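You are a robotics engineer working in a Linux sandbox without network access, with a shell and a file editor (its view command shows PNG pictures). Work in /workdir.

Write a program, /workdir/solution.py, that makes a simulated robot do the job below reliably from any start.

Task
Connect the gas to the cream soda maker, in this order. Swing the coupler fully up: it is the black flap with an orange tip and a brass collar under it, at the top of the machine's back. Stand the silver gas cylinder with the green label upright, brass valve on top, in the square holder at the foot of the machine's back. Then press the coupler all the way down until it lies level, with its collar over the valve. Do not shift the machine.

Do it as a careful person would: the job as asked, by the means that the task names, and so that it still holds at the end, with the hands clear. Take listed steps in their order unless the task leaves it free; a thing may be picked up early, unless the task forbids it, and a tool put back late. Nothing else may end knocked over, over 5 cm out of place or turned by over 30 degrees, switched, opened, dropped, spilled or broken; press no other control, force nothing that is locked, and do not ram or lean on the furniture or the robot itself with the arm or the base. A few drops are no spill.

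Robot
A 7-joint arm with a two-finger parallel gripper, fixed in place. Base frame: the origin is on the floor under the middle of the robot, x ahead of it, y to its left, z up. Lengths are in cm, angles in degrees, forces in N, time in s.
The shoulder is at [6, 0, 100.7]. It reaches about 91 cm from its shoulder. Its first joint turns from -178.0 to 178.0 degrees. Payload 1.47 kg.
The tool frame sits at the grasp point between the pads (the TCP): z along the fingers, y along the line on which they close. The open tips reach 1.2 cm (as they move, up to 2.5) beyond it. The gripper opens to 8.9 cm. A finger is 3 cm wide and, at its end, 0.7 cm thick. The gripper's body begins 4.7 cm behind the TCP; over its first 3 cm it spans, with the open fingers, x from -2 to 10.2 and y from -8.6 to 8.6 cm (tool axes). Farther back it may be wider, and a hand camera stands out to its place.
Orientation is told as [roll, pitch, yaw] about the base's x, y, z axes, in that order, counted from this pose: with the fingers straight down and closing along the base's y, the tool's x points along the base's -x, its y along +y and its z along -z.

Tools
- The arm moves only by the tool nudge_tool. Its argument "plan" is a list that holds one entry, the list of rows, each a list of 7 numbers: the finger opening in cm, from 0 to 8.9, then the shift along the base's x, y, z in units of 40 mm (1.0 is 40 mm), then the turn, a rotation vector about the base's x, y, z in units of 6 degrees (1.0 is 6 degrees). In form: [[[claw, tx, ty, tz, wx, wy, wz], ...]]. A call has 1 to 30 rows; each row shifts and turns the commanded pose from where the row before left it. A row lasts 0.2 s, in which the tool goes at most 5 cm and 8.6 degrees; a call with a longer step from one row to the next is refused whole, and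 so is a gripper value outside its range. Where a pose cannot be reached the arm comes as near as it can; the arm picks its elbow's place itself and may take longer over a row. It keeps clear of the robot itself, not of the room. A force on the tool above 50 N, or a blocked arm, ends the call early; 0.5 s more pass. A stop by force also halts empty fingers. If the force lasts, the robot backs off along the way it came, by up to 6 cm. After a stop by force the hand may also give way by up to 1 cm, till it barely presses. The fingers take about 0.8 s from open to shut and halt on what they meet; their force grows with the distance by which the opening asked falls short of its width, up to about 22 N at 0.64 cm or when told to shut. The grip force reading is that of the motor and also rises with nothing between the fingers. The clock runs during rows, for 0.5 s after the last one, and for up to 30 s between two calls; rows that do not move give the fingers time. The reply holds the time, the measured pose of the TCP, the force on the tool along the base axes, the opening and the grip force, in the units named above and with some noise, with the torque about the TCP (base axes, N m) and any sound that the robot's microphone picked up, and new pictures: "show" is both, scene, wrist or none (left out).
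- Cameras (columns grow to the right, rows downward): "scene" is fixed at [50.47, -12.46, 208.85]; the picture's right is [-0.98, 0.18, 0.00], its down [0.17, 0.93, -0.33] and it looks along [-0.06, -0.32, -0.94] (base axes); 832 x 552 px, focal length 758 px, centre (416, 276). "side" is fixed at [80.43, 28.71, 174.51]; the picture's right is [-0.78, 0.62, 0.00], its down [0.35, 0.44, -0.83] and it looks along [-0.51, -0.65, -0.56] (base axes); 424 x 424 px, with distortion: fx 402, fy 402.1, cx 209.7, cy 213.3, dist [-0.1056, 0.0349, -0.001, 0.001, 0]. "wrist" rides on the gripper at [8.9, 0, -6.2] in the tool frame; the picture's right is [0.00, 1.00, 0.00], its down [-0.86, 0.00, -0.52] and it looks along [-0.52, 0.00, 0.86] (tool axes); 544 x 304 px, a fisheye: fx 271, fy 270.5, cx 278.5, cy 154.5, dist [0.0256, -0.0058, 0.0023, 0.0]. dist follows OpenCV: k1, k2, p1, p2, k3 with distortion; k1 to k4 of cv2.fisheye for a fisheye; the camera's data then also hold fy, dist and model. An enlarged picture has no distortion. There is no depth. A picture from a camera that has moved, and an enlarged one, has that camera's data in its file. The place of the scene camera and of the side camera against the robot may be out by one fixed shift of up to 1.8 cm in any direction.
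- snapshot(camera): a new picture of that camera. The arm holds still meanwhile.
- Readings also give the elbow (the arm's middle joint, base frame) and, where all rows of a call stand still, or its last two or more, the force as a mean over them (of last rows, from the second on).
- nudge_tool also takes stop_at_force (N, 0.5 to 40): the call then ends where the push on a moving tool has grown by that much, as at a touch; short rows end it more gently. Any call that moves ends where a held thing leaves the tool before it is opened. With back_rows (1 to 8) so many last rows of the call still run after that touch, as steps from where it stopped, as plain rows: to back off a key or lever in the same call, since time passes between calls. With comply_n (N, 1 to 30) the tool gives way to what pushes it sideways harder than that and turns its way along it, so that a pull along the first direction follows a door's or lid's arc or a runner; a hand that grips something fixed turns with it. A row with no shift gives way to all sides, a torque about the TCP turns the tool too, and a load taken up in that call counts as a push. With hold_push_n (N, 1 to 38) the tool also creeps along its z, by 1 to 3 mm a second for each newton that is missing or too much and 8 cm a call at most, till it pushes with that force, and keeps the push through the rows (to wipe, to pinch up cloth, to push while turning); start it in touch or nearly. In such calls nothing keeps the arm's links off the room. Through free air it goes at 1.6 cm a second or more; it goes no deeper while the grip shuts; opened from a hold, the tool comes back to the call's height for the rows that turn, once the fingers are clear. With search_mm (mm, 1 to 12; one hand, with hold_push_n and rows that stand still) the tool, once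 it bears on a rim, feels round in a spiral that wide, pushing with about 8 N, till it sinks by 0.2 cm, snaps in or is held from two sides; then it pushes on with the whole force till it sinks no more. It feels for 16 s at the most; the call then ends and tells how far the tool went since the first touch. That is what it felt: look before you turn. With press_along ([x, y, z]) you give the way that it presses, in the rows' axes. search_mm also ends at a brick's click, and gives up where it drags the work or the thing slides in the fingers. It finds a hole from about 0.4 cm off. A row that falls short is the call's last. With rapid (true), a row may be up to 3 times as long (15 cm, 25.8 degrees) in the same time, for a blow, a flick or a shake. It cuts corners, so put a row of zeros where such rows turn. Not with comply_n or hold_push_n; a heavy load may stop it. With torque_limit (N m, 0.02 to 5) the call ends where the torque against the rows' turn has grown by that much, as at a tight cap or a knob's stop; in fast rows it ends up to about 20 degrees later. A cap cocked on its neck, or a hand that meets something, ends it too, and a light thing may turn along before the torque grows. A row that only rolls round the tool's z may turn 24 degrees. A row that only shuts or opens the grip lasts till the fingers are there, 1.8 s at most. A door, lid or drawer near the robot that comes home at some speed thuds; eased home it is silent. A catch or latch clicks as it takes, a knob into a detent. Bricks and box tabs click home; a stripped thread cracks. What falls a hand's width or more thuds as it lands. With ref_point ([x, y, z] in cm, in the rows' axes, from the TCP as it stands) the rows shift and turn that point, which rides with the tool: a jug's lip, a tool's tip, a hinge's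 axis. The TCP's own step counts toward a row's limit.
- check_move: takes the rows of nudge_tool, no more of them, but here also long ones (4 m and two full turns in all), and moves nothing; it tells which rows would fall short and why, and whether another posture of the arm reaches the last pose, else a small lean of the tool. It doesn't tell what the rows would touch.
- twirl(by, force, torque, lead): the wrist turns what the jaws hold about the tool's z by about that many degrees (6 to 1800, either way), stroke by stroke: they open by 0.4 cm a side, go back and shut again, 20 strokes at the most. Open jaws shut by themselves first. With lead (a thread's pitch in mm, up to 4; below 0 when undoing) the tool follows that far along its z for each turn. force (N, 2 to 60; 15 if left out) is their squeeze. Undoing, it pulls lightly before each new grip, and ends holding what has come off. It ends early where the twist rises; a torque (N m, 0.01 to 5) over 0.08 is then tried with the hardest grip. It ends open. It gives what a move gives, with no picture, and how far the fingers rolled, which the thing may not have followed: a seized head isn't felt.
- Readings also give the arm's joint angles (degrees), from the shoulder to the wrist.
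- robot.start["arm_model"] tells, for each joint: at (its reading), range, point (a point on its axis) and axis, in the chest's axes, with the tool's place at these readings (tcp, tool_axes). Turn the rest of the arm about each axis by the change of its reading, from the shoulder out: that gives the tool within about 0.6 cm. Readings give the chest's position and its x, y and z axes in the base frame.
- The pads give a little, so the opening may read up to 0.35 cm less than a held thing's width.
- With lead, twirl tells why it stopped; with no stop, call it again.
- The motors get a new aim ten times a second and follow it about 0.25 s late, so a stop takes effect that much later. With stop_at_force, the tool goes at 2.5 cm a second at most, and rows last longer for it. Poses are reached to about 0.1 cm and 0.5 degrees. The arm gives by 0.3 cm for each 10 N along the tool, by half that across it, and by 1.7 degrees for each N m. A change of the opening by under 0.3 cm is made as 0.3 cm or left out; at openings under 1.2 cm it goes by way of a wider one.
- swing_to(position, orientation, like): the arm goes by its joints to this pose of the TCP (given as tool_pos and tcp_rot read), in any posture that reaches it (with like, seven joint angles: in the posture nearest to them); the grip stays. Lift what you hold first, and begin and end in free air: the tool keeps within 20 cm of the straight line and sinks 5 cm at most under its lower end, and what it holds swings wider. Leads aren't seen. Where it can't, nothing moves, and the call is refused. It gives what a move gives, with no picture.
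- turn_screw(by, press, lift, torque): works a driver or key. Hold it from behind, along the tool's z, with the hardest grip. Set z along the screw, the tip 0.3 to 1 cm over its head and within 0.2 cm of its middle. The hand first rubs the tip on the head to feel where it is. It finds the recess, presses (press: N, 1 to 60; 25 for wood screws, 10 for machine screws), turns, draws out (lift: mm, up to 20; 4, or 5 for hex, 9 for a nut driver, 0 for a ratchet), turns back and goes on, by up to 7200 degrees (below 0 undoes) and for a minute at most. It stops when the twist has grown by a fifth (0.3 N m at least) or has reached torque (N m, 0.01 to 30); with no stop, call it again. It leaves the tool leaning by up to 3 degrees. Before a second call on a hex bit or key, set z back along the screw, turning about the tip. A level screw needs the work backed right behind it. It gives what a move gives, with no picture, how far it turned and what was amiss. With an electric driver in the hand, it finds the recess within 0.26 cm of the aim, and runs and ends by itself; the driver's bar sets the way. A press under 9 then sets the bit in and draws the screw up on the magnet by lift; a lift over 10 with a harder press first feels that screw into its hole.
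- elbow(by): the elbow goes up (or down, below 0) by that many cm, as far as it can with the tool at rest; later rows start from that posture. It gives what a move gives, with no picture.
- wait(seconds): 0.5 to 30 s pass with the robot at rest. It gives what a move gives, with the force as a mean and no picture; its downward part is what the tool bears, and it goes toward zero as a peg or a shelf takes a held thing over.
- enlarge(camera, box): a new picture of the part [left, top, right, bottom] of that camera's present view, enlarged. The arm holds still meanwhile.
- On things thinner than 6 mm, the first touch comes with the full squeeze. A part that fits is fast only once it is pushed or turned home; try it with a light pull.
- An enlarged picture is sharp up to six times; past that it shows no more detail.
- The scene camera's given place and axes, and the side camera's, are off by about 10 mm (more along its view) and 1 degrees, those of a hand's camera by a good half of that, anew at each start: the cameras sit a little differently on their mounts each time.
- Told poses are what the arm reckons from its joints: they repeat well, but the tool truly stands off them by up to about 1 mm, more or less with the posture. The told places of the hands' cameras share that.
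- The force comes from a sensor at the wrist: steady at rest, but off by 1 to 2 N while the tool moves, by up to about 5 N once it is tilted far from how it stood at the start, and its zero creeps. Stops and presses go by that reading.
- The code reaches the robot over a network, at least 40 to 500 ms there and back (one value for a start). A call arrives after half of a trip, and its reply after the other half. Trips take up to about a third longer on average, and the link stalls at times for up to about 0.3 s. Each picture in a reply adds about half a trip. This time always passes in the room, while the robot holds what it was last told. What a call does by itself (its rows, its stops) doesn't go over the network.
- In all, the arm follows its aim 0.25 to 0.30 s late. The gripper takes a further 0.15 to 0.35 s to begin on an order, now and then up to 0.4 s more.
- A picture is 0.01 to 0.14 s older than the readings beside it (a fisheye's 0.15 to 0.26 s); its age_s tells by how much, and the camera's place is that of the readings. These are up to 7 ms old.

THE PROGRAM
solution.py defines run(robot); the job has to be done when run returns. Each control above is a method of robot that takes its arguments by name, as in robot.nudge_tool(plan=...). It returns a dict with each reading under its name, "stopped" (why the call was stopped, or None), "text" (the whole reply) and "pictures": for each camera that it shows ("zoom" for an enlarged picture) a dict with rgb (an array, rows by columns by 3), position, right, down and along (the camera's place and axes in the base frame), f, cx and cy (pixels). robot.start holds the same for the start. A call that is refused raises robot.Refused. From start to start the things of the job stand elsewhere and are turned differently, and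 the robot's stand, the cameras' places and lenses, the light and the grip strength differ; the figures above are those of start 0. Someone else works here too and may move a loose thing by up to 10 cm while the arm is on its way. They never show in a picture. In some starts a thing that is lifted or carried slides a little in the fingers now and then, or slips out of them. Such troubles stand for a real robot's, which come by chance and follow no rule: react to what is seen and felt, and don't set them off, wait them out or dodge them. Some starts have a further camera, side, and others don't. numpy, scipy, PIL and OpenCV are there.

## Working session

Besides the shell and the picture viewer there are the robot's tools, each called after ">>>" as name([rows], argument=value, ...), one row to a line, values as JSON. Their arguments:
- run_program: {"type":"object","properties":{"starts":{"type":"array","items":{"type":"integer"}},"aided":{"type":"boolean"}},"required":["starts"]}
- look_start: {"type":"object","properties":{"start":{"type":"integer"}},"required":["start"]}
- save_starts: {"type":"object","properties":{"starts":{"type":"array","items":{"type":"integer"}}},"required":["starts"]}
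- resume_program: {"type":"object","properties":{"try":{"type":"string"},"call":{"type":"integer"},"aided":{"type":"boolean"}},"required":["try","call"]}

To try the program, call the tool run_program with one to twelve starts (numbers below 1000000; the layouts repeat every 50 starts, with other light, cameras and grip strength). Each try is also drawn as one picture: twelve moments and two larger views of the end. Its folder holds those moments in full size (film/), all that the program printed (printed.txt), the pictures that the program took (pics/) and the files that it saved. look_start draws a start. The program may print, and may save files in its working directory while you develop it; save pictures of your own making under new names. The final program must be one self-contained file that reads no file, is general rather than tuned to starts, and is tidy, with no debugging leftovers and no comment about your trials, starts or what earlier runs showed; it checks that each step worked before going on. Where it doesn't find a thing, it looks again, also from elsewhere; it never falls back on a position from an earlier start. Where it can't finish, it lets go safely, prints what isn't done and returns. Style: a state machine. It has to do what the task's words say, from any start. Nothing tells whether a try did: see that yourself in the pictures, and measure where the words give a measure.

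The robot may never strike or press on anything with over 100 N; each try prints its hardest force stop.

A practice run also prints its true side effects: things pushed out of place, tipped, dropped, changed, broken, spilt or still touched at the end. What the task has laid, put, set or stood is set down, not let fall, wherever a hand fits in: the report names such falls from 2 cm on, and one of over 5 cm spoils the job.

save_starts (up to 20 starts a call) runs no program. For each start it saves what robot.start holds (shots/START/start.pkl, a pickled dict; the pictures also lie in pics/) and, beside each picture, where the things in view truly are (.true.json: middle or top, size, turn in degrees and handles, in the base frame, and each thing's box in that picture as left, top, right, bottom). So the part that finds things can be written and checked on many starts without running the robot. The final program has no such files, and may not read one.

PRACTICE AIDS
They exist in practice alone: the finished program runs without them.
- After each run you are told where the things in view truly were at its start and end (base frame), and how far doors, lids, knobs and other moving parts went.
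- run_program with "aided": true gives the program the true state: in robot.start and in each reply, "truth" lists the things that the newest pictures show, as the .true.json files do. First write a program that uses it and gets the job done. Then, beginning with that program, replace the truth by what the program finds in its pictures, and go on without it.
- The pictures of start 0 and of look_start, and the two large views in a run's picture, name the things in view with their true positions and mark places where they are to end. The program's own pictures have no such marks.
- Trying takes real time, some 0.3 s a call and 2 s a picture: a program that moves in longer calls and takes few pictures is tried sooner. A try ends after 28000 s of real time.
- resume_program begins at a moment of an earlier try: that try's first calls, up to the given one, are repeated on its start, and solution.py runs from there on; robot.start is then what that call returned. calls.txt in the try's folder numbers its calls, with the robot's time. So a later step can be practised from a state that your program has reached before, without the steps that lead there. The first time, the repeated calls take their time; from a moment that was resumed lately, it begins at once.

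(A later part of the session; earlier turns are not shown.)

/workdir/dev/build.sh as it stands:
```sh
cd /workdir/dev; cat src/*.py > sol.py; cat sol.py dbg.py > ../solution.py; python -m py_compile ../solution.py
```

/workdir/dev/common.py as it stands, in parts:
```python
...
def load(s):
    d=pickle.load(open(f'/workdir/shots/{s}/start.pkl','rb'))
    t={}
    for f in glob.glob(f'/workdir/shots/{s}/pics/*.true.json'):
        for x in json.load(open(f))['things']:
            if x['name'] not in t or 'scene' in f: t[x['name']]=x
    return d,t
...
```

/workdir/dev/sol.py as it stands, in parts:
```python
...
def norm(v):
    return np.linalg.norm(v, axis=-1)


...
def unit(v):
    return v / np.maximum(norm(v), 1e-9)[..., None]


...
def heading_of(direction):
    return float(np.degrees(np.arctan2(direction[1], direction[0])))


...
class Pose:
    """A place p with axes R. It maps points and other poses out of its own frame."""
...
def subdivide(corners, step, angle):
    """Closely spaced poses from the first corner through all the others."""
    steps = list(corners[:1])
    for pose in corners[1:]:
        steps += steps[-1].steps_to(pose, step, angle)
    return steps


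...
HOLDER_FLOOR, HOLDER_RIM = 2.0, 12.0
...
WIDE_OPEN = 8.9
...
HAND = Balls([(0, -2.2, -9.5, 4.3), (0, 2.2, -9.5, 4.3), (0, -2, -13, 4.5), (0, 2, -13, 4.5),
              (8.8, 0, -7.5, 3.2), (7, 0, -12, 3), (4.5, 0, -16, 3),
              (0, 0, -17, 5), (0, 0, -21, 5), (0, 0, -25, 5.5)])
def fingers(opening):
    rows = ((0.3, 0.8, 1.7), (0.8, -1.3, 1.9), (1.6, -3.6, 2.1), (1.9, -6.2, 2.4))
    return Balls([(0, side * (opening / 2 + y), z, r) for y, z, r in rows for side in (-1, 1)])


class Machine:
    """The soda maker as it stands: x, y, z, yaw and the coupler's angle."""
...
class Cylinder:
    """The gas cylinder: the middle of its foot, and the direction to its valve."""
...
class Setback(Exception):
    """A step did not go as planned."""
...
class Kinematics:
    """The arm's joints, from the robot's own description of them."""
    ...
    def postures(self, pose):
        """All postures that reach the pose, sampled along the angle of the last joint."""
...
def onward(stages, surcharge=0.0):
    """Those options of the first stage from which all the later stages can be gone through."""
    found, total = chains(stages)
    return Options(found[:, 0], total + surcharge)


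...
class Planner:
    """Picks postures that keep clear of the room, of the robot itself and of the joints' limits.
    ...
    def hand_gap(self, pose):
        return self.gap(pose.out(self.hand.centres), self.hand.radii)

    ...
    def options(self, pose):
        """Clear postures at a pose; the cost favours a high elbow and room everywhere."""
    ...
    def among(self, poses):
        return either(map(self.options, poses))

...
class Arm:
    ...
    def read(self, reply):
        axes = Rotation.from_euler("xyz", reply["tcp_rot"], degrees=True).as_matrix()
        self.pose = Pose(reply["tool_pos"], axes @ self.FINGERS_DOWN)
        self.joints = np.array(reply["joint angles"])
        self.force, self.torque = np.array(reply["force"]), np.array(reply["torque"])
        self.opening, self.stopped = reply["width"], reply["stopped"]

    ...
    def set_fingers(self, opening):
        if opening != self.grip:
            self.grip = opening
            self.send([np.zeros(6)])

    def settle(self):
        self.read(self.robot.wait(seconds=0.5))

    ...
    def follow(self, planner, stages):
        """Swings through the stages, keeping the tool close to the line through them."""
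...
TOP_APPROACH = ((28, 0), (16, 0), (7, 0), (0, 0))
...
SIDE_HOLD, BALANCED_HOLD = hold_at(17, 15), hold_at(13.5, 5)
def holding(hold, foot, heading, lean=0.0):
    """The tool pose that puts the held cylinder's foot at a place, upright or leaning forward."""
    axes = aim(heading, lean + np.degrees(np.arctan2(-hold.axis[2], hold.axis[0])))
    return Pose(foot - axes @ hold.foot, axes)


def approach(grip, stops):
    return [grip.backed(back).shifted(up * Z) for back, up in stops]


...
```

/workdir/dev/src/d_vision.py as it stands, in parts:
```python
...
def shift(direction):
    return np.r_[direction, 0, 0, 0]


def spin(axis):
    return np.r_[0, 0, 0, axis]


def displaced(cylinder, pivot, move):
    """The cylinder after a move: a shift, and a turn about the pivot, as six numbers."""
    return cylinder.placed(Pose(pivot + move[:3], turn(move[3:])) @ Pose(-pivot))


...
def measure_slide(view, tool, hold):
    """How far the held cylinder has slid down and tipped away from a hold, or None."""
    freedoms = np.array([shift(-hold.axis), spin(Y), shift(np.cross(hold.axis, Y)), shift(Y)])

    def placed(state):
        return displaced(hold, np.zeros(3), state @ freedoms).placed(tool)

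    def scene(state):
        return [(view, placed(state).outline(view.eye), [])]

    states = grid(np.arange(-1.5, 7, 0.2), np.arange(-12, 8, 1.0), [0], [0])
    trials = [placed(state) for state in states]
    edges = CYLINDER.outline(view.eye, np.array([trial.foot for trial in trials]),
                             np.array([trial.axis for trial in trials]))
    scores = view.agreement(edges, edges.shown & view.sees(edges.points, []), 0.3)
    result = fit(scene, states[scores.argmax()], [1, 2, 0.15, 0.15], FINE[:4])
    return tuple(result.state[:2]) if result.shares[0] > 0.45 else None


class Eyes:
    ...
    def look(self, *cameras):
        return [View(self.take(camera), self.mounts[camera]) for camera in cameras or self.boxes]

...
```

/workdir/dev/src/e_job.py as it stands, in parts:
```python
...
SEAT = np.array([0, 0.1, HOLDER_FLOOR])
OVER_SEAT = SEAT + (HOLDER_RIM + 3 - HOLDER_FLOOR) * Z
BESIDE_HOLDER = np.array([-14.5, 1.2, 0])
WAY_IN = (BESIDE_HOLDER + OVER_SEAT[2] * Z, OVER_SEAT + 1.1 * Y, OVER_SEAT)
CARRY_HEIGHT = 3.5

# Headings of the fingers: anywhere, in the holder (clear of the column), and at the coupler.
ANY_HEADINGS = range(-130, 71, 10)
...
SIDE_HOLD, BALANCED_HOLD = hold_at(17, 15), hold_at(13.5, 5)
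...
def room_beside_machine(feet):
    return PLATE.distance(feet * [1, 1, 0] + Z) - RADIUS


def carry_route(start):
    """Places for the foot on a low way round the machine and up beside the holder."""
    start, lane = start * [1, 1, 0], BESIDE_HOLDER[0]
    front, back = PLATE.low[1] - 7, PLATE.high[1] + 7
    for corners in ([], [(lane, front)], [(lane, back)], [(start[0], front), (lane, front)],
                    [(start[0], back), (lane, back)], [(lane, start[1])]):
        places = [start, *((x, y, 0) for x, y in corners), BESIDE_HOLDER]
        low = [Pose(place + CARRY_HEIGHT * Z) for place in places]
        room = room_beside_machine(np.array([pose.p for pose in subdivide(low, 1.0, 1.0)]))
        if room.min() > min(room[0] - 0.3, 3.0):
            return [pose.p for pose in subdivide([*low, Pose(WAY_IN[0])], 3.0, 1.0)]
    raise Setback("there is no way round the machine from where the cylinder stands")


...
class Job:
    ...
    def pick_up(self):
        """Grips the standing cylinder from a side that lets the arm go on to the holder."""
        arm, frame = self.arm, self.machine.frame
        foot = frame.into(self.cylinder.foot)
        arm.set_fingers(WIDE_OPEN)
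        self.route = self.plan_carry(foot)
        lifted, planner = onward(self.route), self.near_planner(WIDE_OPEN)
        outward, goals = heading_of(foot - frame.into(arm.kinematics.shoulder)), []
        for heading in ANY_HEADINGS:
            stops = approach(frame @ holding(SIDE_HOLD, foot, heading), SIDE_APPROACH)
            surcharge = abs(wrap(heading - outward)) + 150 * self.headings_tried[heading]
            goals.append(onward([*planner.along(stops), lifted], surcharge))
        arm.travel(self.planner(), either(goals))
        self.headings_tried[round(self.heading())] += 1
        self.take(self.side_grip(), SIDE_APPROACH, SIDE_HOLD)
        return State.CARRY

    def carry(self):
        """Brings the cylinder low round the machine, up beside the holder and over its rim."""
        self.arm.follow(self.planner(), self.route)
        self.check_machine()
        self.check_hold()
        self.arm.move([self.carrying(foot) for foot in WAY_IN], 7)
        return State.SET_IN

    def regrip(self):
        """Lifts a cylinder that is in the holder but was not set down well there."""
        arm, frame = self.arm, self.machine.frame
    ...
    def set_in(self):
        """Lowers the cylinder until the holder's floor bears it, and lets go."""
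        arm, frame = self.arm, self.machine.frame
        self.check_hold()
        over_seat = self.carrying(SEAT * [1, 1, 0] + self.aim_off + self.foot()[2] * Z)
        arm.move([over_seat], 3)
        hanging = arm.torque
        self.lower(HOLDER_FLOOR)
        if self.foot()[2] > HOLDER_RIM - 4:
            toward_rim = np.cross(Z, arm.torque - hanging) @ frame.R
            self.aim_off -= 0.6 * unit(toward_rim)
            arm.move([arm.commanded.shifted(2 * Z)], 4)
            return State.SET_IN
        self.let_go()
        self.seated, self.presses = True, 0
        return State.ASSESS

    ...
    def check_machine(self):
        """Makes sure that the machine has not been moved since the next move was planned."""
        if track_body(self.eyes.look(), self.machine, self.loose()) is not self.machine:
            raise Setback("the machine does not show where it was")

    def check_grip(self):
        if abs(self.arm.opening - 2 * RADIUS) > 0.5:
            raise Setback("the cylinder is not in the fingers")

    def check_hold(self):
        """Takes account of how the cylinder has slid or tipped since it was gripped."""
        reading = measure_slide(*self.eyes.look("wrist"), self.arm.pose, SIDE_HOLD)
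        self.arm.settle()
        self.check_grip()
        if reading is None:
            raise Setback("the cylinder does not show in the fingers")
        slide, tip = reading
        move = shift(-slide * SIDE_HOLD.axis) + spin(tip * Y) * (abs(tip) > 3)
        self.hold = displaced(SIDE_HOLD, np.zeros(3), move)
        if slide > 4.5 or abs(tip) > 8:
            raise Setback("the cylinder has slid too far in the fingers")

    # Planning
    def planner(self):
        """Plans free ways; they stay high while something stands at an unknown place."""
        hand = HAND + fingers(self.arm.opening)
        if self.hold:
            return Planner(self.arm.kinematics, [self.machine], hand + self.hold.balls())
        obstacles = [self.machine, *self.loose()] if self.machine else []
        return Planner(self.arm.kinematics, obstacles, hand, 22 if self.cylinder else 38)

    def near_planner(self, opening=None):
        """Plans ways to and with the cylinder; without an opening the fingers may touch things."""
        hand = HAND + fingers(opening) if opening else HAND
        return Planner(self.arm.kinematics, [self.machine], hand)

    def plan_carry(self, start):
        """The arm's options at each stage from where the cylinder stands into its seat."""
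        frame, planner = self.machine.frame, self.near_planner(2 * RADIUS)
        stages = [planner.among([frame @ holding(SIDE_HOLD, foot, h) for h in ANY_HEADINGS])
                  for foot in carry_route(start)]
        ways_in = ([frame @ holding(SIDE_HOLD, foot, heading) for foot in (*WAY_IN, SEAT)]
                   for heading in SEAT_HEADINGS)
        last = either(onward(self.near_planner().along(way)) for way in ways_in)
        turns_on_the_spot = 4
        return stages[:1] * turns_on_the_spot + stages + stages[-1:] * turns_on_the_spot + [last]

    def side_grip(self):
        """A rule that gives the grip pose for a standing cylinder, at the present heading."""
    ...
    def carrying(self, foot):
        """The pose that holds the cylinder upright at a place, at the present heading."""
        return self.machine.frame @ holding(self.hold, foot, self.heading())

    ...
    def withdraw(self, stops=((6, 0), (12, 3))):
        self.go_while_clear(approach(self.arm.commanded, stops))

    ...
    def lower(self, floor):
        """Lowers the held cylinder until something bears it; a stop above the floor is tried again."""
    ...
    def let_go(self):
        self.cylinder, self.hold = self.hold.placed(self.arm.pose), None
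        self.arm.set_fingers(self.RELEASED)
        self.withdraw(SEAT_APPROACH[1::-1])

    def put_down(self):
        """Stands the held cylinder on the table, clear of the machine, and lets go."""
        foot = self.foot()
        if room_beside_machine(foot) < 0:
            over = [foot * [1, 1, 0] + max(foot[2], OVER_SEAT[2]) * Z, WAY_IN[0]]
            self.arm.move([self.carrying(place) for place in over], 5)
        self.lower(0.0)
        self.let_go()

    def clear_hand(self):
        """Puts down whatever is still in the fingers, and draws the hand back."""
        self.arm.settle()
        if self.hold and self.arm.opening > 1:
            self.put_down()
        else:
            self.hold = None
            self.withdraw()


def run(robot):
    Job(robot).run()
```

View /workdir/runs/017_start1/film.png

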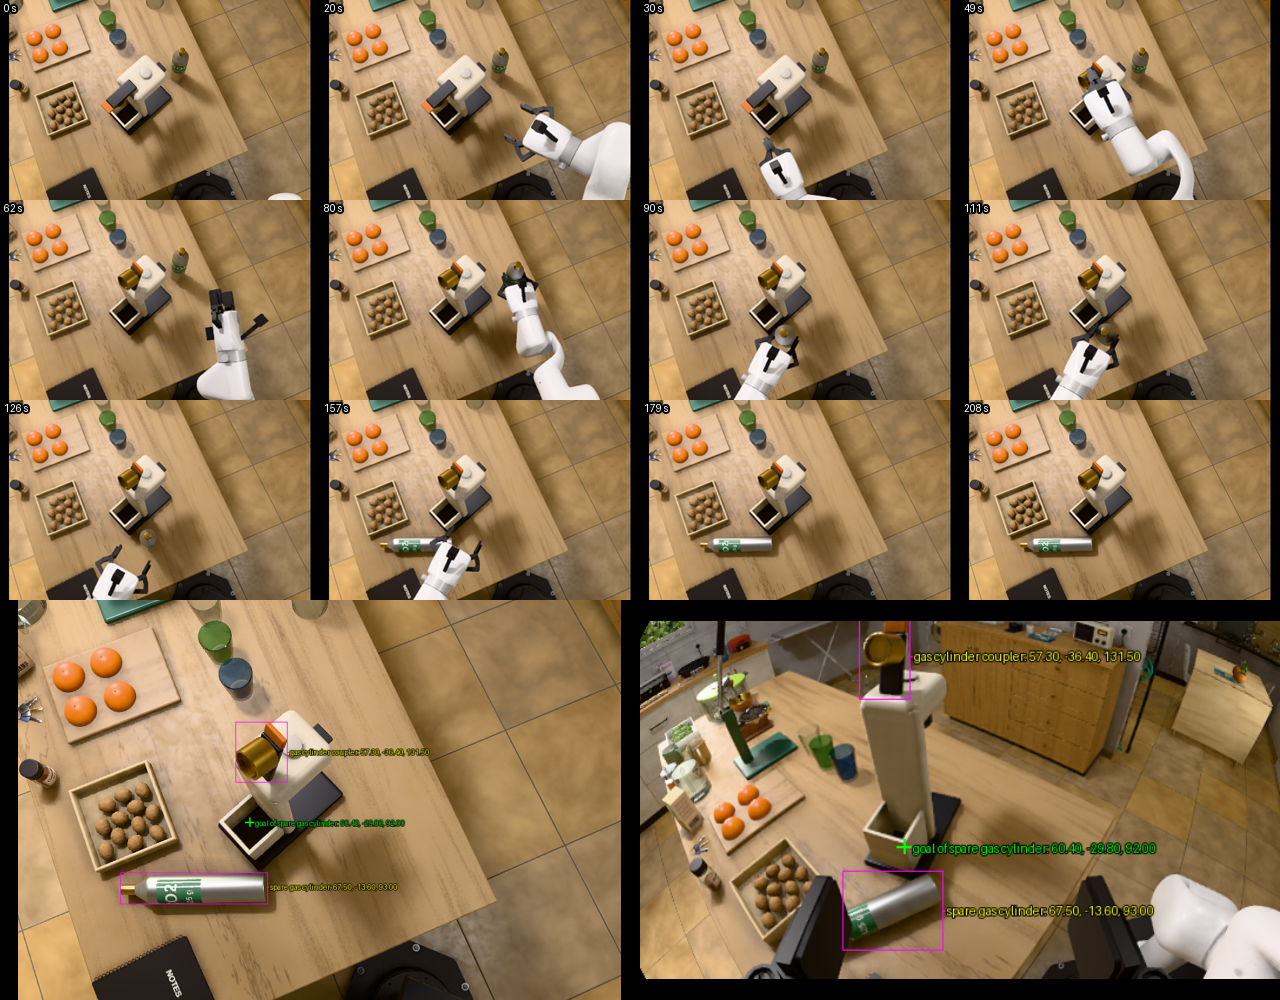

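```bash
cd /workdir/dev; cat lg.py common.py t1.py fake.py; grep -A1 "pic 2[5-7] wrist" ../runs/017_start1/full.txt | cut -c1-200; python - <<'E'
import pickle, cv2, numpy as np
L=pickle.load(open('/workdir/runs/017_start1/log.pkl','rb'))
ims=[cv2.imdecode(L['pics'][i]['data']['rgb'],1)[...,::-1] for i in (21,25,26,27)]
print([i.shape for i in ims])
cv2.imwrite('a.png',np.hstack([cv2.resize(i,(450,402)) for i in ims]))
print(L['start']['arm_model']['range'])
E
```

```text
from common import *
from sol import *
from t1 import draw
np.set_printoptions(precision=2,suppress=True,linewidth=200)
def getlog(run):
    L=pickle.load(open(f'/workdir/runs/{run}/log.pkl','rb')); K=Kinematics(L['start'])
    for x in L['pics']:
        x['data']['rgb']=cv2.imdecode(x['data']['rgb'],1); pose=x['pose']=Pose(x['p'],x['R'])
        bl=fingers(x['opening']).placed(pose)+MAST
        if x['camera']!='wrist':
            bl=bl+HAND.placed(pose)+Balls(np.insert(link_centres(K.forward(x['joints'][None])[2])[0],3,LINK_RADIUS,1))
        x['pic']=Picture(x['camera'],x['data'],pose.R if x['camera']=='wrist' else np.eye(3),bl)
    return L['pics']
import pickle, json, numpy as np, cv2, glob, os
def load(s):
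    d=pickle.load(open(f'/workdir/shots/{s}/start.pkl','rb'))
    t={}
    for f in glob.glob(f'/workdir/shots/{s}/pics/*.true.json'):
        for x in json.load(open(f))['things']:
            if x['name'] not in t or 'scene' in f: t[x['name']]=x
    return d,t
def sheet(ims,cols,path,scale=1.0):
    h=max(i.shape[0] for i in ims); w=max(i.shape[1] for i in ims)
    rows=(len(ims)+cols-1)//cols
    S=np.zeros((rows*h,cols*w,3),np.uint8)
    for k,i in enumerate(ims):
        S[(k//cols)*h:(k//cols)*h+i.shape[0],(k%cols)*w:(k%cols)*w+i.shape[1]]=i
    if scale!=1: S=cv2.resize(S,None,fx=scale,fy=scale,interpolation=cv2.INTER_AREA if scale<1 else cv2.INTER_CUBIC)
    cv2.imwrite(path,S[...,::-1])
def mframe(t):
    c=t['gas cylinder coupler']
    a=np.array(c['axis'][:2]); yaw=round(np.degrees(np.arctan2(a[1],a[0]))/5)*5
    if 'gas cylinder bay' in t: yaw=t['gas cylinder bay']['yaw']
    y=np.radians(yaw); R=np.array([[np.cos(y),-np.sin(y),0],[np.sin(y),np.cos(y),0],[0,0,1]])
    if 'gas cylinder bay' in t: o=np.array(t['gas cylinder bay']['top'])
    else: o=np.array(c['pivot'])+R@[0,6.42,0]
    o[2]=90
    return o,R,yaw
from common import load,mframe,sheet,os
from sol import *
import time,sys
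np.set_printoptions(precision=2,suppress=True,linewidth=160)
def draw(view,items):
    im=np.clip(view.picture.levels**2-10,0,255).astype('u1').copy()
    for e,scr in items:
        ok=e.shown&view.sees(e.points,scr)
        for a in view.project(e.points[ok]): cv2.circle(im,tuple(int(x) for x in a*8),7,(0,255,255),-1,cv2.LINE_AA,3)
    return im
if __name__=='__main__':
  ims=[]
  for s in sorted(int(x) for x in os.listdir('../shots')):
    d,t=load(s); o,M,yaw=mframe(t); t0=time.time()
    v=View(Picture('scene',d['pictures']['scene'],np.eye(3),np.zeros((0,4))),np.zeros(6))
    m0=spot_machine(v); t1=time.time()
    def scene(x):
        m=Machine([*x[:4],-3]); vv=View(v.picture,np.r_[0,0,0,x[4:]]); return [(vv,m.outline(vv.eye),[m])]
    f=fit(scene,[*m0.state[:4],0,0,0],[3,3,1.5,8,1,1,1],(1.5,1.2,1,.8,.6,.4,.3,.3)); m=Machine([*f.state[:4],-3]); t2=time.time()
    v=View(v.picture,np.r_[0,0,0,f.state[4:]])
    cs=spot_cylinder([v],m,False); t3=time.time(); c=np.array(t['spare gas cylinder']['centre'])
    print(s,m0.state[:4]-[*o,yaw],f.state[:4]-[*o,yaw],f.shares,[(x.foot-c)[:2] for x in cs],'%.1f %.1f %.1f'%(t1-t0,t2-t1,t3-t2),flush=True)
    if s in(0,1,5,27): ims.append(draw(v,[(m.outline(v.eye),[m]),(cs[0].outline(v.eye),[m])]))
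  sheet(ims,2,'a.png')
import sys, io, time, contextlib
from common import load, mframe
import sol
from sol import *
np.set_printoptions(precision=1,suppress=True,linewidth=200)
D=load(13)[0]
class Fake:
    class Refused(Exception): pass
    def __init__(s,m,cyl,verbose=False):
        s.start=D; s.K=Kinematics(D); s.q=np.array(D['joint angles'],float); s.pose,=s.K.poses([s.q]); s.m=m; s.cyl=cyl; s.held=None; s.w=8.9; s.v=verbose; s.worst=99; s.n=0; s.trav=0
    def reply(s,stopped=None):
        e=Rotation.from_matrix(s.pose.R@Arm.FINGERS_DOWN).as_euler('xyz',degrees=True); s.n+=1
        if s.held: s.cyl=s.held.placed(s.pose)
        if s.v: print('  ',s.m.frame.into(s.pose.p),s.q.round(),stopped or '')
        return {'tool_pos':s.pose.p,'tcp_rot':e,'joint angles':s.q,'force':[0,0,-10.5*bool(s.held)],'torque':[0,0,0],'width':s.w,'stopped':stopped}
    def wait(s,seconds): return s.reply()
    def swing_to(s,position,like,orientation):
        s.trav+=np.abs(s.q-like).max(); s.q=np.array(like); s.pose,=s.K.poses([s.q]); return s.reply()
    def nudge_tool(s,plan,stop_at_force=None):
        for r in plan[0]:
            if r[0]==0 and s.w>6.5:
                h=s.cyl.placed(s.pose.inverse())
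                if norm(np.cross(h.foot,h.axis))<1: s.held=h; s.w=5.95
                else: s.w=0
            elif r[0]>0: s.held=None; s.w=r[0]
            if not any(r[1:]): continue
            p=Pose(s.pose.p+4*np.array(r[1:4]),turn(r[4:],6)@s.pose.R); q=s.q.copy()
            for it in range(30):
                P=s.K.poses(np.vstack([q,q+.01*np.eye(7)])); err=np.array([np.r_[p.p-x.p,.3*turn_between(x.R,p.R)] for x in P])
                if norm(err[0])<.01: break
                J=(err[0]-err[1:]).T/.01*np.where(np.minimum(q-s.K.limits[:,0],s.K.limits[:,1]-q)<1,.01,1); q=np.clip(q+J.T@np.linalg.solve(J@J.T+1e-4*np.eye(6),err[0]),*s.K.limits.T)
            if norm(err[0])>.1: print('rows fell short',s.m.frame.into(p.p),s.q); return s.reply()
            s.q=q; s.pose=p
            if s.held and stop_at_force:
                f=s.m.frame.into(p.out(s.held.foot))
                if f[2]<(2 if np.abs(f[:2]).max()<1 else 0): return s.reply('force')
            if s.w==0 and stop_at_force==3: s.m=s.m.with_angle(110)
            if s.w==0 and stop_at_force==22: s.m=s.m.with_angle(-.6); return s.reply('force')
        return s.reply()
def trial(yaw,sx,sy,cx,cy,lying=None,verbose=False):
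    o=np.array([6,0,90.])-turn(Z,yaw)@[sx,sy,0]; m=Machine([*o,yaw,-3])
    c=Cylinder(m.frame.out([cx,cy,0])) if lying is None else Cylinder([-15,0,3],X).placed(m.frame@Pose([cx,cy,0],turn(Z,lying)))
    R=Fake(m,c,verbose)
    sol.find_machine=lambda v:R.m; sol.find_cylinder=lambda v,m:R.cyl
    sol.track_body=lambda v,m,o:m; sol.track_coupler=lambda v,m,o:m.with_angle(R.m.angle)
    sol.confirm_cylinder=lambda v,m,g,*a:R.cyl if norm(g.foot-R.cyl.foot)<2 else None
    sol.measure_slide=lambda *a:(0,0); Eyes.take=lambda s,c:None; Eyes.look=lambda s,*c:[None]; Eyes.calibrate=lambda s,p,g,o:g
    j=Job(R); b=io.StringIO(); t=time.time()
    with contextlib.redirect_stdout(sys.stdout if verbose else b): j.run()
    out=[l for l in b.getvalue().split('\n') if l and not l.startswith('Done')]
    print('OK  ' if j.connected else 'FAIL',(yaw,sx,sy,cx,cy,lying),'calls',R.n,'swung %.0f'%R.trav,'%.0fs'%(time.time()-t),list(j.headings_tried),out[:3],flush=True)
if __name__=='__main__':
    rng=np.random.default_rng(int(sys.argv[1])); mode=sys.argv[3] if len(sys.argv)>3 else ''
    for k in range(int(sys.argv[2])):
        yaw=int(rng.choice([-25,20,65,110,110]))
        while 1:
            sx,sy=int(rng.uniform(-69,-48)),int(rng.uniform(4,42))
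            if 54<np.hypot(sx,sy)<75: break
        while 1:
            cx,cy=int(rng.uniform(-38,8)),int(rng.uniform(-35,0))
            if room_beside_machine(np.array([cx,cy,0.]))>(14 if mode else 1.5) and (cx<-7 or cy<-22) and np.hypot(cx-sx,cy-sy)<82: break
        trial(yaw,sx,sy,cx,cy,int(rng.uniform(-180,180)) if mode else None)
   #62 pic 25 wrist true cyl [-14.54   1.02  29.41] tilt 0 in hand [-2.33  0.06  1.2 ]
      fit measure_slide [0.22 0.23 0.02 0.22] shares [0.79]
--
   #65 pic 26 wrist true cyl [ 0.1   0.01 29.21] tilt 1 in hand [-2.77 -0.03  1.2 ]
      fit measure_slide [ 0.59  1.26 -0.14  0.16] shares [0.7]
--
   #71 pic 27 wrist true cyl [ 0.22 -0.49 18.61] tilt 0 in hand [-8.55 -0.02  3.29]
      fit measure_slide [ 6.87 -1.62  0.22  0.25] shares [0.5]
[(544, 544, 3), (544, 544, 3), (544, 544, 3), (544, 544, 3)]
[[-175.0, 175.0], [-116.0, 118.0], [-175.0, 175.0], [-3.0, 181.0], [-175.0, 175.0], [-95.0, 178.0], [-175.0, 175.0]]
```

View /workdir/dev/a.png

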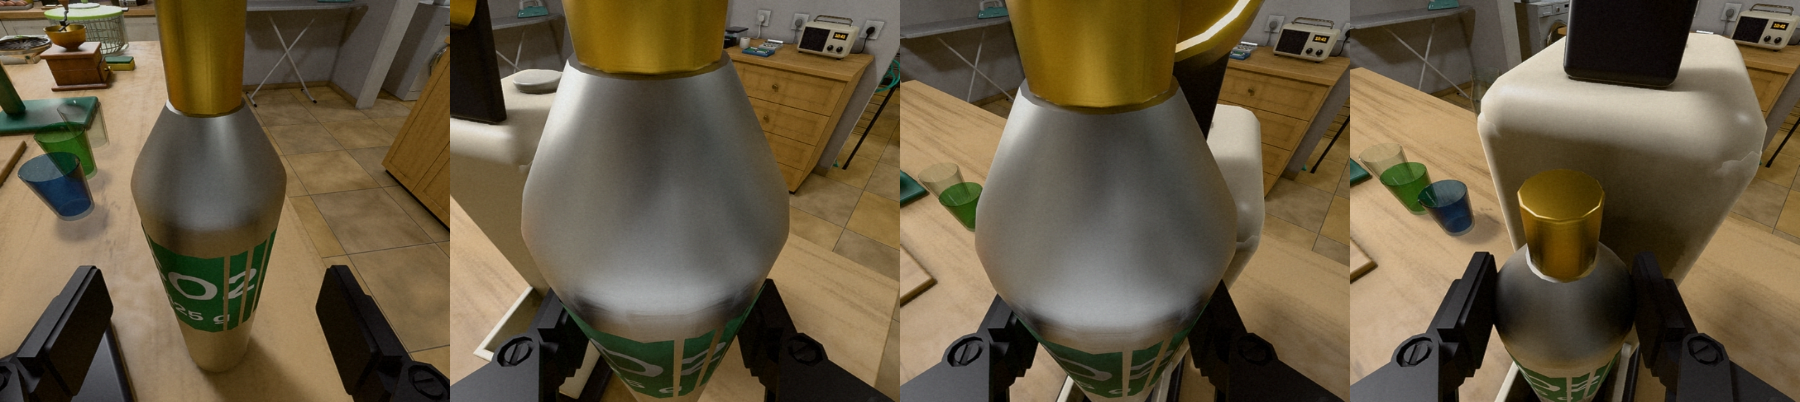

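```bash
cd /workdir/dev; export OMP_NUM_THREADS=1; cat > f4.py <<'E'
from fake import *
K=Kinematics(D)
m=Machine([60.3,-29.76,90.29,-24.53,110]); c=Cylinder([53.51,-19.64,93.29],unit(np.array([.91,.4,0])))
g=holding(BALANCED_HOLD,c.foot,heading_of(c.axis),lean=90)
pl=Planner(K,[m],HAND+fingers(8.9))
for p in subdivide(approach(g,TOP_APPROACH),3,8): print(p.p,pl.hand_gap(p),len(K.postures(p)),len(pl.options(p).cost))
print(g.R)
E
python f4.py; cat ../runs/017_start1/full.txt | grep -n "evidence\|confirm" | sed -n 1,200p | tail -32 | head -20
```

```text
[ 68.1 -13.2 121.6] 7.294329625524846 0 0
[ 67.9 -13.3 118.6] 7.468407288897441 0 0
[ 67.6 -13.4 115.6] 7.642484952270041 0 0
[ 67.4 -13.5 112.6] 7.816562615642648 0 0
[ 67.1 -13.6 109.6] 7.990640279015246 0 0
[ 66.9 -13.8 106.6] 8.164717942387842 0 0
[ 66.7 -13.9 103.7] 7.676234982545774 71 71
[ 66.4 -14.  100.7] 6.742006933868836 83 83
[ 66.2 -14.   98.3] 5.841952832621419 90 90
[ 66.1 -14.1  96. ] 3.5174985370740215 96 73
[ 65.9 -14.2  93.7] 1.19304424152661 104 69
[[ 0.9  0.4 -0.1]
 [ 0.4 -0.9 -0. ]
 [-0.1  0.  -1. ]]
324:      fit confirm_cylinder [0.14 0.11 0.  ] shares [0.46 0.18 0.05]
325:        evidence scene [-0.97 -1.77  0.  ]  0.14
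326:        evidence wrist [-0.97 -1.77  0.  ]  0.04
327:        evidence side [-0.97 -1.77  0.  ]  0.0
328:      fit confirm_cylinder [-0.14  0.05  0.  ] shares [0.33 0.39 0.26]
329:        evidence scene [ 6.64 -1.52  0.  ]  0.08
330:        evidence wrist [ 6.64 -1.52  0.  ]  0.08
331:        evidence side [ 6.64 -1.52  0.  ]  0.09
332:      fit confirm_cylinder [ 0.01  0.06 -0.03] shares [0.6  0.04 0.79]
333:        evidence scene [-10.41   6.41   3.  ] lies 0.45
334:        evidence wrist [-10.41   6.41   3.  ] lies 0.22
335:        evidence side [-10.41   6.41   3.  ] lies 0.59
349:      fit confirm_cylinder [-0.03  0.26  0.  ] shares [0.38 0.15 0.34]
350:        evidence scene [-0.28  0.55  2.  ]  0.03
351:        evidence wrist [-0.28  0.55  2.  ]  0.03
352:        evidence side [-0.28  0.55  2.  ]  0.06
353:      fit confirm_cylinder [0.15 0.06 0.  ] shares [0.49 0.56 0.34]
354:        evidence scene [ 0.47 22.08  0.  ]  0.28
355:        evidence wrist [ 0.47 22.08  0.  ]  0.21
356:        evidence side [ 0.47 22.08  0.  ]  0.07
```

```bash
cd /workdir/dev; python - <<'E'
import re
p='src/e_job.py'; s=open(p).read()
def rep(a,b):
    global s
    assert s.count(a)==1,(s.count(a),a)
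    s=s.replace(a,b)
rep('''        self.arm.follow(self.planner(), self.route)
        self.check_machine()
        self.check_hold()
''','''        low, rising = self.route
        self.arm.follow(self.planner(), [*low, onward(rising)])
        self.check_machine()
        self.arm.follow(self.planner(), rising[1:])
        self.check_hold()
''')
rep('''        lifted, planner = onward(self.route), self.near_planner(WIDE_OPEN)
''','''        lifted, planner = onward(sum(self.route, [])), self.near_planner(WIDE_OPEN)
''')
rep('''        turns_on_the_spot = 4
        return stages[:1] * turns_on_the_spot + stages + stages[-1:] * turns_on_the_spot + [last]
''','''        turns_on_the_spot = 4
        return (low[:1] * turns_on_the_spot + low,
                rising + rising[-1:] * turns_on_the_spot + [last])
''')
rep('''        stages = [planner.among([frame @ holding(SIDE_HOLD, foot, h) for h in ANY_HEADINGS])
                  for foot in carry_route(start)]
''','''        low, rising = ([planner.among([frame @ holding(SIDE_HOLD, foot, h) for h in ANY_HEADINGS])
                        for foot in feet] for feet in (carry_route(start), WAY_UP))
''')
rep('''            return [pose.p for pose in subdivide([*low, Pose(WAY_IN[0])], 3.0, 1.0)]
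''','''            return [pose.p for pose in subdivide(low, 3.0, 1.0)]
''')
rep('''"""Places for the foot on a low way round the machine and up beside the holder."""''','''"""Places for the foot on a low way round the machine to beside the holder."""''')
rep('''CARRY_HEIGHT = 3.5
''','''CARRY_HEIGHT = 3.5
WAY_UP = np.linspace(BESIDE_HOLDER + CARRY_HEIGHT * Z, WAY_IN[0], 5)
''')
rep('''        self.check_hold()
        over_seat = self.carrying(SEAT * [1, 1, 0] + self.aim_off + self.foot()[2] * Z)
        arm.move([over_seat], 3)
        hanging = arm.torque
        self.lower(HOLDER_FLOOR)
        if''','''        over_seat = self.carrying(SEAT * [1, 1, 0] + self.aim_off + self.foot()[2] * Z)
        if norm(over_seat.p - arm.commanded.p) > 0.1:
            arm.move([over_seat], 3)
        hanging = arm.torque
        self.lower(HOLDER_FLOOR)
        lowered_to = self.foot()[2]
        self.check_hold()
        if''')
rep('''        self.let_go()
        self.seated, self.presses = True, 0
''','''        self.seated, self.presses = lowered_to - self.foot()[2] < 1.8, 0
        self.let_go()
''')
rep('''    def check_hold(self):
        """Takes account of how the cylinder has slid or tipped since it was gripped."""
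        reading = measure_slide(*self.eyes.look("wrist"), self.arm.pose, SIDE_HOLD)
        self.arm.settle()
        self.check_grip()
        if reading is None:
            raise Setback("the cylinder does not show in the fingers")
        slide, tip = reading
        move = shift(-slide * SIDE_HOLD.axis) + spin(tip * Y) * (abs(tip) > 3)
        self.hold = displaced(SIDE_HOLD, np.zeros(3), move)
        if slide > 4.5 or abs(tip) > 8:
            raise Setback("the cylinder has slid too far in the fingers")
''','''    def holds_well(self):
        """Takes account of how the cylinder has slid or tipped; False if that is by too much."""
        reading = measure_slide(*self.eyes.look("wrist"), self.arm.pose, SIDE_HOLD)
        if reading is None:
            return False
        slide, tip = reading
        move = shift(-slide * SIDE_HOLD.axis) + spin(tip * Y) * (abs(tip) > 3)
        self.hold = displaced(SIDE_HOLD, np.zeros(3), move)
        return slide < 4.5 and abs(tip) < 8

    def check_hold(self):
        if not self.holds_well():
            raise Setback("the cylinder has slid out of its place in the fingers")
        self.check_grip()
''')
rep('''        if room_beside_machine(foot) < 0:
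            over = [foot * [1, 1, 0] + max(foot[2], OVER_SEAT[2]) * Z, WAY_IN[0]]
            self.arm.move([self.carrying(place) for place in over], 5)
''','''        if room_beside_machine(foot) < 0 and foot[2] > HOLDER_RIM - 4:
            over = [foot * [1, 1, 0] + max(foot[2], OVER_SEAT[2]) * Z, WAY_IN[0]]
            self.arm.move([self.carrying(place) for place in over], 2.5, stop_at_force=6)
''')
rep('''        """Stands the held cylinder on the table, clear of the machine, and lets go."""
''','''        """Sets the held cylinder down, in the holder or else clear of the machine, and lets go."""
''')
rep('''        if self.hold and self.arm.opening > 1:
            self.put_down()
        else:
            self.hold = None
            self.withdraw()
''','''        if self.hold and self.arm.opening > 1:
            self.holds_well()
            self.put_down()
            return
        if self.hold:
            self.hold = None
            self.arm.set_fingers(self.RELEASED)
        self.withdraw()
''')
open(p,'w').write(s)
p='src/d_vision.py'; s=open(p).read()
rep('np.arange(-1.5, 7, 0.2)','np.arange(-1.5, 14, 0.2)')
open(p,'w').write(s)
E
sh build.sh; export OMP_NUM_THREADS=1; python fake.py 1 3
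```

```text
OK   (65, -60, 35, -19, -15, None) calls 41 swung 515 8s [-90] []
OK   (65, -57, 16, -1, -24, None) calls 49 swung 700 8s [-10] []
OK   (-25, -66, 19, -28, -25, None) calls 43 swung 506 10s [-100] []
```

>>> run_program(starts=[0,2,4,5,6,7,8,16,19,20], aided=true)

```text
start 0: the program ran to its end; ended at 148 s after 83 calls; force stops 0; side effects: none; picture: runs/018_start0/film.png
truly, at the start (base frame, cm): gas cylinder coupler middle [60.1, -37.5, 124.2], turned to -3.0 degrees (shut -3.0, open 110.0); spare gas cylinder middle [42.1, -58.7, 105.0], turned 133.0 degrees; gas cylinder bay top [60.4, -36.8, 92.0], turned -25.0 degrees
truly, at the end (base frame, cm): gas cylinder coupler middle [60.1, -37.5, 124.4], turned to -0.6 degrees (shut -3.0, open 110.0); spare gas cylinder middle [60.3, -36.8, 107.0], turned 101.0 degrees; soda maker gas button middle [55.2, -48.1, 125.4], slid to -0.0 (shut 0.0, open 0.4); soda maker clamp middle [54.9, -48.7, 117.6], slid to 0.05 (shut 0.0, open 3.8); soda maker middle [57.5, -43.1, 107.5], turned -25.0 degrees
truly, parts that move: gas cylinder coupler turns from -3 (shut) to 110 (open) degrees: -3 at the start, -3 to 110 on the way, -0.6 at the end; soda maker gas button slides from 0 (shut) to 4 (open) mm: -0 at the start, -0 to -0 on the way, -0 at the end; soda maker clamp slides from 0 (shut) to 38 (open) mm: 0.2 at the start, 0.2 to 0.5 on the way, 0.5 at the end
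Done: the gas is connected; the machine is 0.0 cm from where it was.
locate survey assess lift_coupler assess pick_up carry set_in assess press_coupler assess finish

start 2: the program ran to its end; ended at 130 s after 83 calls; force stops 0; side effects: none; picture: runs/018_start2/film.png
truly, at the start (base frame, cm): gas cylinder coupler middle [49.5, -41.1, 124.2], turned to -3.0 degrees (shut -3.0, open 110.0); spare gas cylinder middle [21.4, -53.9, 105.0], turned -171.0 degrees; gas cylinder bay top [49.8, -40.4, 92.0], turned -25.0 degrees; notebook middle [56.6, -2.1, 90.6], turned 139.0 degrees
truly, at the end (base frame, cm): gas cylinder coupler middle [49.5, -41.0, 124.4], turned to -0.6 degrees (shut -3.0, open 110.0); spare gas cylinder middle [50.3, -40.2, 107.0], turned -175.0 degrees; gas cylinder bay top [49.8, -40.4, 92.0], turned -25.0 degrees; soda maker gas button middle [44.5, -51.6, 125.4], slid to -0.0 (shut 0.0, open 0.4); soda maker clamp middle [44.3, -52.2, 117.6], slid to 0.04 (shut 0.0, open 3.8); soda maker middle [46.9, -46.6, 107.5], turned -25.0 degrees
truly, parts that move: gas cylinder coupler turns from -3 (shut) to 110 (open) degrees: -3 at the start, -3 to 110 on the way, -0.6 at the end; soda maker gas button slides from 0 (shut) to 4 (open) mm: -0 at the start, -0 to -0 on the way, -0 at the end; soda maker clamp slides from 0 (shut) to 38 (open) mm: 0.2 at the start, 0.2 to 0.4 on the way, 0.4 at the end
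Done: the gas is connected; the machine is 0.0 cm from where it was.
locate survey assess lift_coupler assess pick_up carry set_in assess press_coupler assess finish

start 4: the program ran to its end; ended at 130 s after 83 calls; force stops 0; side effects: none; picture: runs/018_start4/film.png
truly, at the start (base frame, cm): gas cylinder coupler middle [44.6, 45.9, 124.2], turned to -3.0 degrees (shut -3.0, open 110.0); spare gas cylinder middle [40.3, 15.6, 105.0], turned 37.0 degrees; gas cylinder bay top [43.9, 46.3, 92.0], turned 65.0 degrees; soda maker gas button middle [55.2, 41.0, 125.4], slid to -0.0 (shut 0.0, open 0.4); soda maker clamp middle [55.8, 40.7, 117.7], slid to 0.02 (shut 0.0, open 3.8); soda maker middle [50.2, 43.3, 107.5], turned 65.0 degrees
truly, at the end (base frame, cm): gas cylinder coupler middle [44.6, 45.9, 124.4], turned to -0.6 degrees (shut -3.0, open 110.0); spare gas cylinder middle [43.9, 46.5, 107.0], turned 76.0 degrees; soda maker gas button middle [55.2, 41.0, 125.4], slid to -0.0 (shut 0.0, open 0.4); soda maker clamp middle [55.8, 40.7, 117.6], slid to 0.04 (shut 0.0, open 3.8); soda maker middle [50.2, 43.3, 107.5], turned 65.0 degrees
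truly, parts that move: gas cylinder coupler turns from -3 (shut) to 110 (open) degrees: -3 at the start, -3 to 110 on the way, -0.6 at the end; soda maker gas button slides from 0 (shut) to 4 (open) mm: -0 at the start, -0 to -0 on the way, -0 at the end; soda maker clamp slides from 0 (shut) to 38 (open) mm: 0.2 at the start, 0.2 to 0.4 on the way, 0.4 at the end
Done: the gas is connected; the machine is 0.0 cm from where it was.
locate survey assess lift_coupler assess pick_up carry set_in assess press_coupler assess finish

start 5: the program ran to its end; ended at 142 s after 81 calls; force stops 0; side effects: none; picture: runs/018_start5/film.png
truly, at the start (base frame, cm): gas cylinder coupler middle [51.7, 45.9, 124.2], turned to -3.0 degrees (shut -3.0, open 110.0); spare gas cylinder middle [66.5, 10.0, 105.0], turned -153.0 degrees; gas cylinder bay top [51.0, 46.3, 92.0], turned 65.0 degrees
truly, at the end (base frame, cm): gas cylinder coupler middle [51.6, 46.0, 124.4], turned to -0.6 degrees (shut -3.0, open 110.0); spare gas cylinder middle [50.7, 46.3, 107.0], turned -143.0 degrees; soda maker gas button middle [62.2, 41.0, 125.4], slid to -0.0 (shut 0.0, open 0.4); soda maker clamp middle [62.8, 40.7, 117.6], slid to 0.05 (shut 0.0, open 3.8); soda maker middle [57.2, 43.3, 107.5], turned 65.0 degrees
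truly, parts that move: gas cylinder coupler turns from -3 (shut) to 110 (open) degrees: -3 at the start, -3 to 110 on the way, -0.6 at the end; soda maker gas button slides from 0 (shut) to 4 (open) mm: -0 at the start, -0 to -0 on the way, -0 at the end; soda maker clamp slides from 0 (shut) to 38 (open) mm: 0.2 at the start, 0.2 to 0.5 on the way, 0.5 at the end
Done: the gas is connected; the machine is 0.0 cm from where it was.
locate survey assess lift_coupler assess pick_up carry set_in assess press_coupler assess finish

start 6: the program ran to its end; ended at 153 s after 98 calls; force stops 0; side effects: none; picture: runs/018_start6/film.png
truly, at the start (base frame, cm): gas cylinder coupler middle [69.0, 0.9, 124.2], turned to -3.0 degrees (shut -3.0, open 110.0); spare gas cylinder middle [44.9, -30.9, 105.0], turned 30.0 degrees; gas cylinder bay top [68.8, 1.7, 92.0], turned 20.0 degrees; soda maker gas button middle [73.0, -10.0, 125.4], slid to -0.0 (shut 0.0, open 0.4); soda maker middle [71.1, -4.8, 107.5], turned 20.0 degrees; soda maker clamp middle [73.2, -10.6, 117.7], slid to 0.02 (shut 0.0, open 3.8)
truly, at the end (base frame, cm): gas cylinder coupler middle [69.0, 1.0, 124.4], turned to -0.6 degrees (shut -3.0, open 110.0); spare gas cylinder middle [68.8, 1.6, 107.0], turned 50.0 degrees; soda maker gas button middle [73.0, -10.0, 125.4], slid to -0.0 (shut 0.0, open 0.4); soda maker clamp middle [73.2, -10.6, 117.6], slid to 0.05 (shut 0.0, open 3.8); soda maker middle [71.1, -4.8, 107.5], turned 20.0 degrees
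truly, parts that move: gas cylinder coupler turns from -3 (shut) to 110 (open) degrees: -3 at the start, -3 to 110 on the way, -0.6 at the end; soda maker gas button slides from 0 (shut) to 4 (open) mm: -0 at the start, -0 to -0 on the way, -0 at the end; soda maker clamp slides from 0 (shut) to 38 (open) mm: 0.2 at the start, 0.2 to 0.5 on the way, 0.5 at the end
Setback in SURVEY: the arm does not take the planned way
Done: the gas is connected; the machine is 0.0 cm from where it was.
locate survey recover locate survey assess lift_coupler assess pick_up carry set_in assess press_coupler assess finish

start 7: the program ran to its end; ended at 129 s after 81 calls; force stops 0; side effects: none; picture: runs/018_start7/film.png
truly, at the start (base frame, cm): gas cylinder coupler middle [45.9, -51.7, 124.2], turned to -3.0 degrees (shut -3.0, open 110.0); spare gas cylinder middle [6.9, -60.7, 105.0], turned 44.0 degrees; gas cylinder bay top [46.3, -51.0, 92.0], turned -25.0 degrees; notebook middle [53.0, -12.7, 90.6], turned 139.0 degrees
truly, at the end (base frame, cm): gas cylinder coupler middle [46.0, -51.6, 124.4], turned to -0.6 degrees (shut -3.0, open 110.0); spare gas cylinder middle [46.3, -50.7, 107.0], turned 62.0 degrees; soda maker gas button middle [41.0, -62.2, 125.4], slid to -0.0 (shut 0.0, open 0.4); soda maker clamp middle [40.7, -62.8, 117.6], slid to 0.05 (shut 0.0, open 3.8); soda maker middle [43.3, -57.2, 107.5], turned -25.0 degrees
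truly, parts that move: gas cylinder coupler turns from -3 (shut) to 110 (open) degrees: -3 at the start, -3 to 110 on the way, -0.6 at the end; soda maker gas button slides from 0 (shut) to 4 (open) mm: -0 at the start, -0 to -0 on the way, -0 at the end; soda maker clamp slides from 0 (shut) to 38 (open) mm: 0.2 at the start, 0.2 to 0.5 on the way, 0.5 at the end
Done: the gas is connected; the machine is 0.0 cm from where it was.
locate survey assess lift_coupler assess pick_up carry set_in assess press_coupler assess finish

start 8: the program ran to its end; ended at 131 s after 87 calls; force stops 0; side effects: none; picture: runs/018_start8/film.png
truly, at the start (base frame, cm): gas cylinder coupler middle [64.0, -9.1, 124.2], turned to -3.0 degrees (shut -3.0, open 110.0); spare gas cylinder middle [43.6, -32.5, 105.0], turned -140.0 degrees; gas cylinder bay top [63.8, -8.3, 92.0], turned 20.0 degrees; notebook middle [41.5, 23.5, 90.6], turned -176.0 degrees; soda maker middle [66.1, -14.8, 107.5], turned 20.0 degrees; soda maker gas button middle [68.0, -20.0, 125.4], slid to -0.0 (shut 0.0, open 0.4); soda maker clamp middle [68.2, -20.6, 117.7], slid to 0.02 (shut 0.0, open 3.8); walnut middle [71.6, 11.5, 92.1], turned 24.0 degrees; walnut middle [71.4, 16.5, 92.1], turned 119.0 degrees
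truly, at the end (base frame, cm): gas cylinder coupler middle [64.0, -9.0, 124.4], turned to -0.6 degrees (shut -3.0, open 110.0); spare gas cylinder middle [63.7, -8.2, 107.0], turned -130.0 degrees; soda maker gas button middle [68.0, -20.0, 125.4], slid to -0.0 (shut 0.0, open 0.4); soda maker clamp middle [68.2, -20.6, 117.6], slid to 0.04 (shut 0.0, open 3.8); soda maker middle [66.1, -14.8, 107.5], turned 20.0 degrees
truly, parts that move: gas cylinder coupler turns from -3 (shut) to 110 (open) degrees: -3 at the start, -3 to 110 on the way, -0.6 at the end; soda maker gas button slides from 0 (shut) to 4 (open) mm: -0 at the start, -0 to -0 on the way, -0 at the end; soda maker clamp slides from 0 (shut) to 38 (open) mm: 0.2 at the start, 0.2 to 0.4 on the way, 0.4 at the end
Done: the gas is connected; the machine is 0.0 cm from where it was.
locate survey assess lift_coupler assess pick_up carry set_in assess press_coupler assess finish

start 16: the program ran to its end; ended at 152 s after 84 calls; force stops 0; side effects: none; picture: runs/018_start16/film.png
truly, at the start (base frame, cm): gas cylinder coupler middle [9.1, 74.0, 124.2], turned to -3.0 degrees (shut -3.0, open 110.0); spare gas cylinder middle [44.4, 70.2, 105.0], turned -12.0 degrees; gas cylinder bay top [8.3, 73.8, 92.0], turned 110.0 degrees
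truly, at the end (base frame, cm): gas cylinder coupler middle [9.0, 74.0, 124.4], turned to -0.6 degrees (shut -3.0, open 110.0); spare gas cylinder middle [8.3, 73.7, 107.0], turned -24.0 degrees; soda maker gas button middle [20.0, 78.0, 125.4], slid to -0.0 (shut 0.0, open 0.4); soda maker clamp middle [20.6, 78.2, 117.6], slid to 0.05 (shut 0.0, open 3.8); soda maker middle [14.8, 76.1, 107.5], turned 110.0 degrees
truly, parts that move: gas cylinder coupler turns from -3 (shut) to 110 (open) degrees: -3 at the start, -3 to 110 on the way, -0.6 at the end; soda maker gas button slides from 0 (shut) to 4 (open) mm: -0 at the start, -0 to -0 on the way, -0 at the end; soda maker clamp slides from 0 (shut) to 38 (open) mm: 0.2 at the start, 0.2 to 0.5 on the way, 0.5 at the end
Done: the gas is connected; the machine is 0.0 cm from where it was.
locate survey assess lift_coupler assess pick_up carry set_in assess press_coupler assess finish

start 19: the program ran to its end; ended at 124 s after 82 calls; force stops 0; side effects: none; picture: runs/018_start19/film.png
truly, at the start (base frame, cm): gas cylinder coupler middle [31.8, -58.8, 124.2], turned to -3.0 degrees (shut -3.0, open 110.0); spare gas cylinder middle [7.4, -75.9, 105.0], turned -96.0 degrees; gas cylinder bay top [32.1, -58.1, 92.0], turned -25.0 degrees; notebook middle [38.9, -19.8, 90.6], turned 139.0 degrees
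truly, at the end (base frame, cm): gas cylinder coupler middle [31.8, -58.7, 124.4], turned to -0.6 degrees (shut -3.0, open 110.0); spare gas cylinder middle [32.1, -58.0, 107.0], turned -118.0 degrees; soda maker gas button middle [26.9, -69.3, 125.4], slid to -0.0 (shut 0.0, open 0.4); soda maker clamp middle [26.6, -69.9, 117.6], slid to 0.05 (shut 0.0, open 3.8); soda maker middle [29.2, -64.3, 107.5], turned -25.0 degrees
truly, parts that move: gas cylinder coupler turns from -3 (shut) to 110 (open) degrees: -3 at the start, -3 to 110 on the way, -0.6 at the end; soda maker gas button slides from 0 (shut) to 4 (open) mm: -0 at the start, -0 to -0 on the way, -0 at the end; soda maker clamp slides from 0 (shut) to 38 (open) mm: 0.2 at the start, 0.2 to 0.5 on the way, 0.5 at the end
Done: the gas is connected; the machine is 0.0 cm from where it was.
locate survey assess lift_coupler assess pick_up carry set_in assess press_coupler assess finish

start 20: the program ran to its end; ended at 152 s after 86 calls; force stops 0; side effects: none; picture: runs/018_start20/film.png
truly, at the start (base frame, cm): gas cylinder coupler middle [19.1, 64.0, 124.2], turned to -3.0 degrees (shut -3.0, open 110.0); spare gas cylinder middle [50.6, 40.6, 105.0], turned -150.0 degrees; gas cylinder bay top [18.3, 63.8, 92.0], turned 110.0 degrees
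truly, at the end (base frame, cm): gas cylinder coupler middle [19.0, 64.0, 124.4], turned to -0.6 degrees (shut -3.0, open 110.0); spare gas cylinder middle [17.9, 63.7, 107.0], turned -142.0 degrees; soda maker gas button middle [30.0, 68.0, 125.4], slid to -0.0 (shut 0.0, open 0.4); soda maker clamp middle [30.6, 68.2, 117.6], slid to 0.05 (shut 0.0, open 3.8); soda maker middle [24.8, 66.1, 107.5], turned 110.0 degrees
truly, parts that move: gas cylinder coupler turns from -3 (shut) to 110 (open) degrees: -3 at the start, -3 to 110 on the way, -0.6 at the end; soda maker gas button slides from 0 (shut) to 4 (open) mm: -0 at the start, -0 to -0 on the way, -0 at the end; soda maker clamp slides from 0 (shut) to 38 (open) mm: 0.2 at the start, 0.2 to 0.5 on the way, 0.5 at the end
Done: the gas is connected; the machine is 0.0 cm from where it was.
locate survey assess lift_coupler assess pick_up carry set_in assess press_coupler assess finish
```

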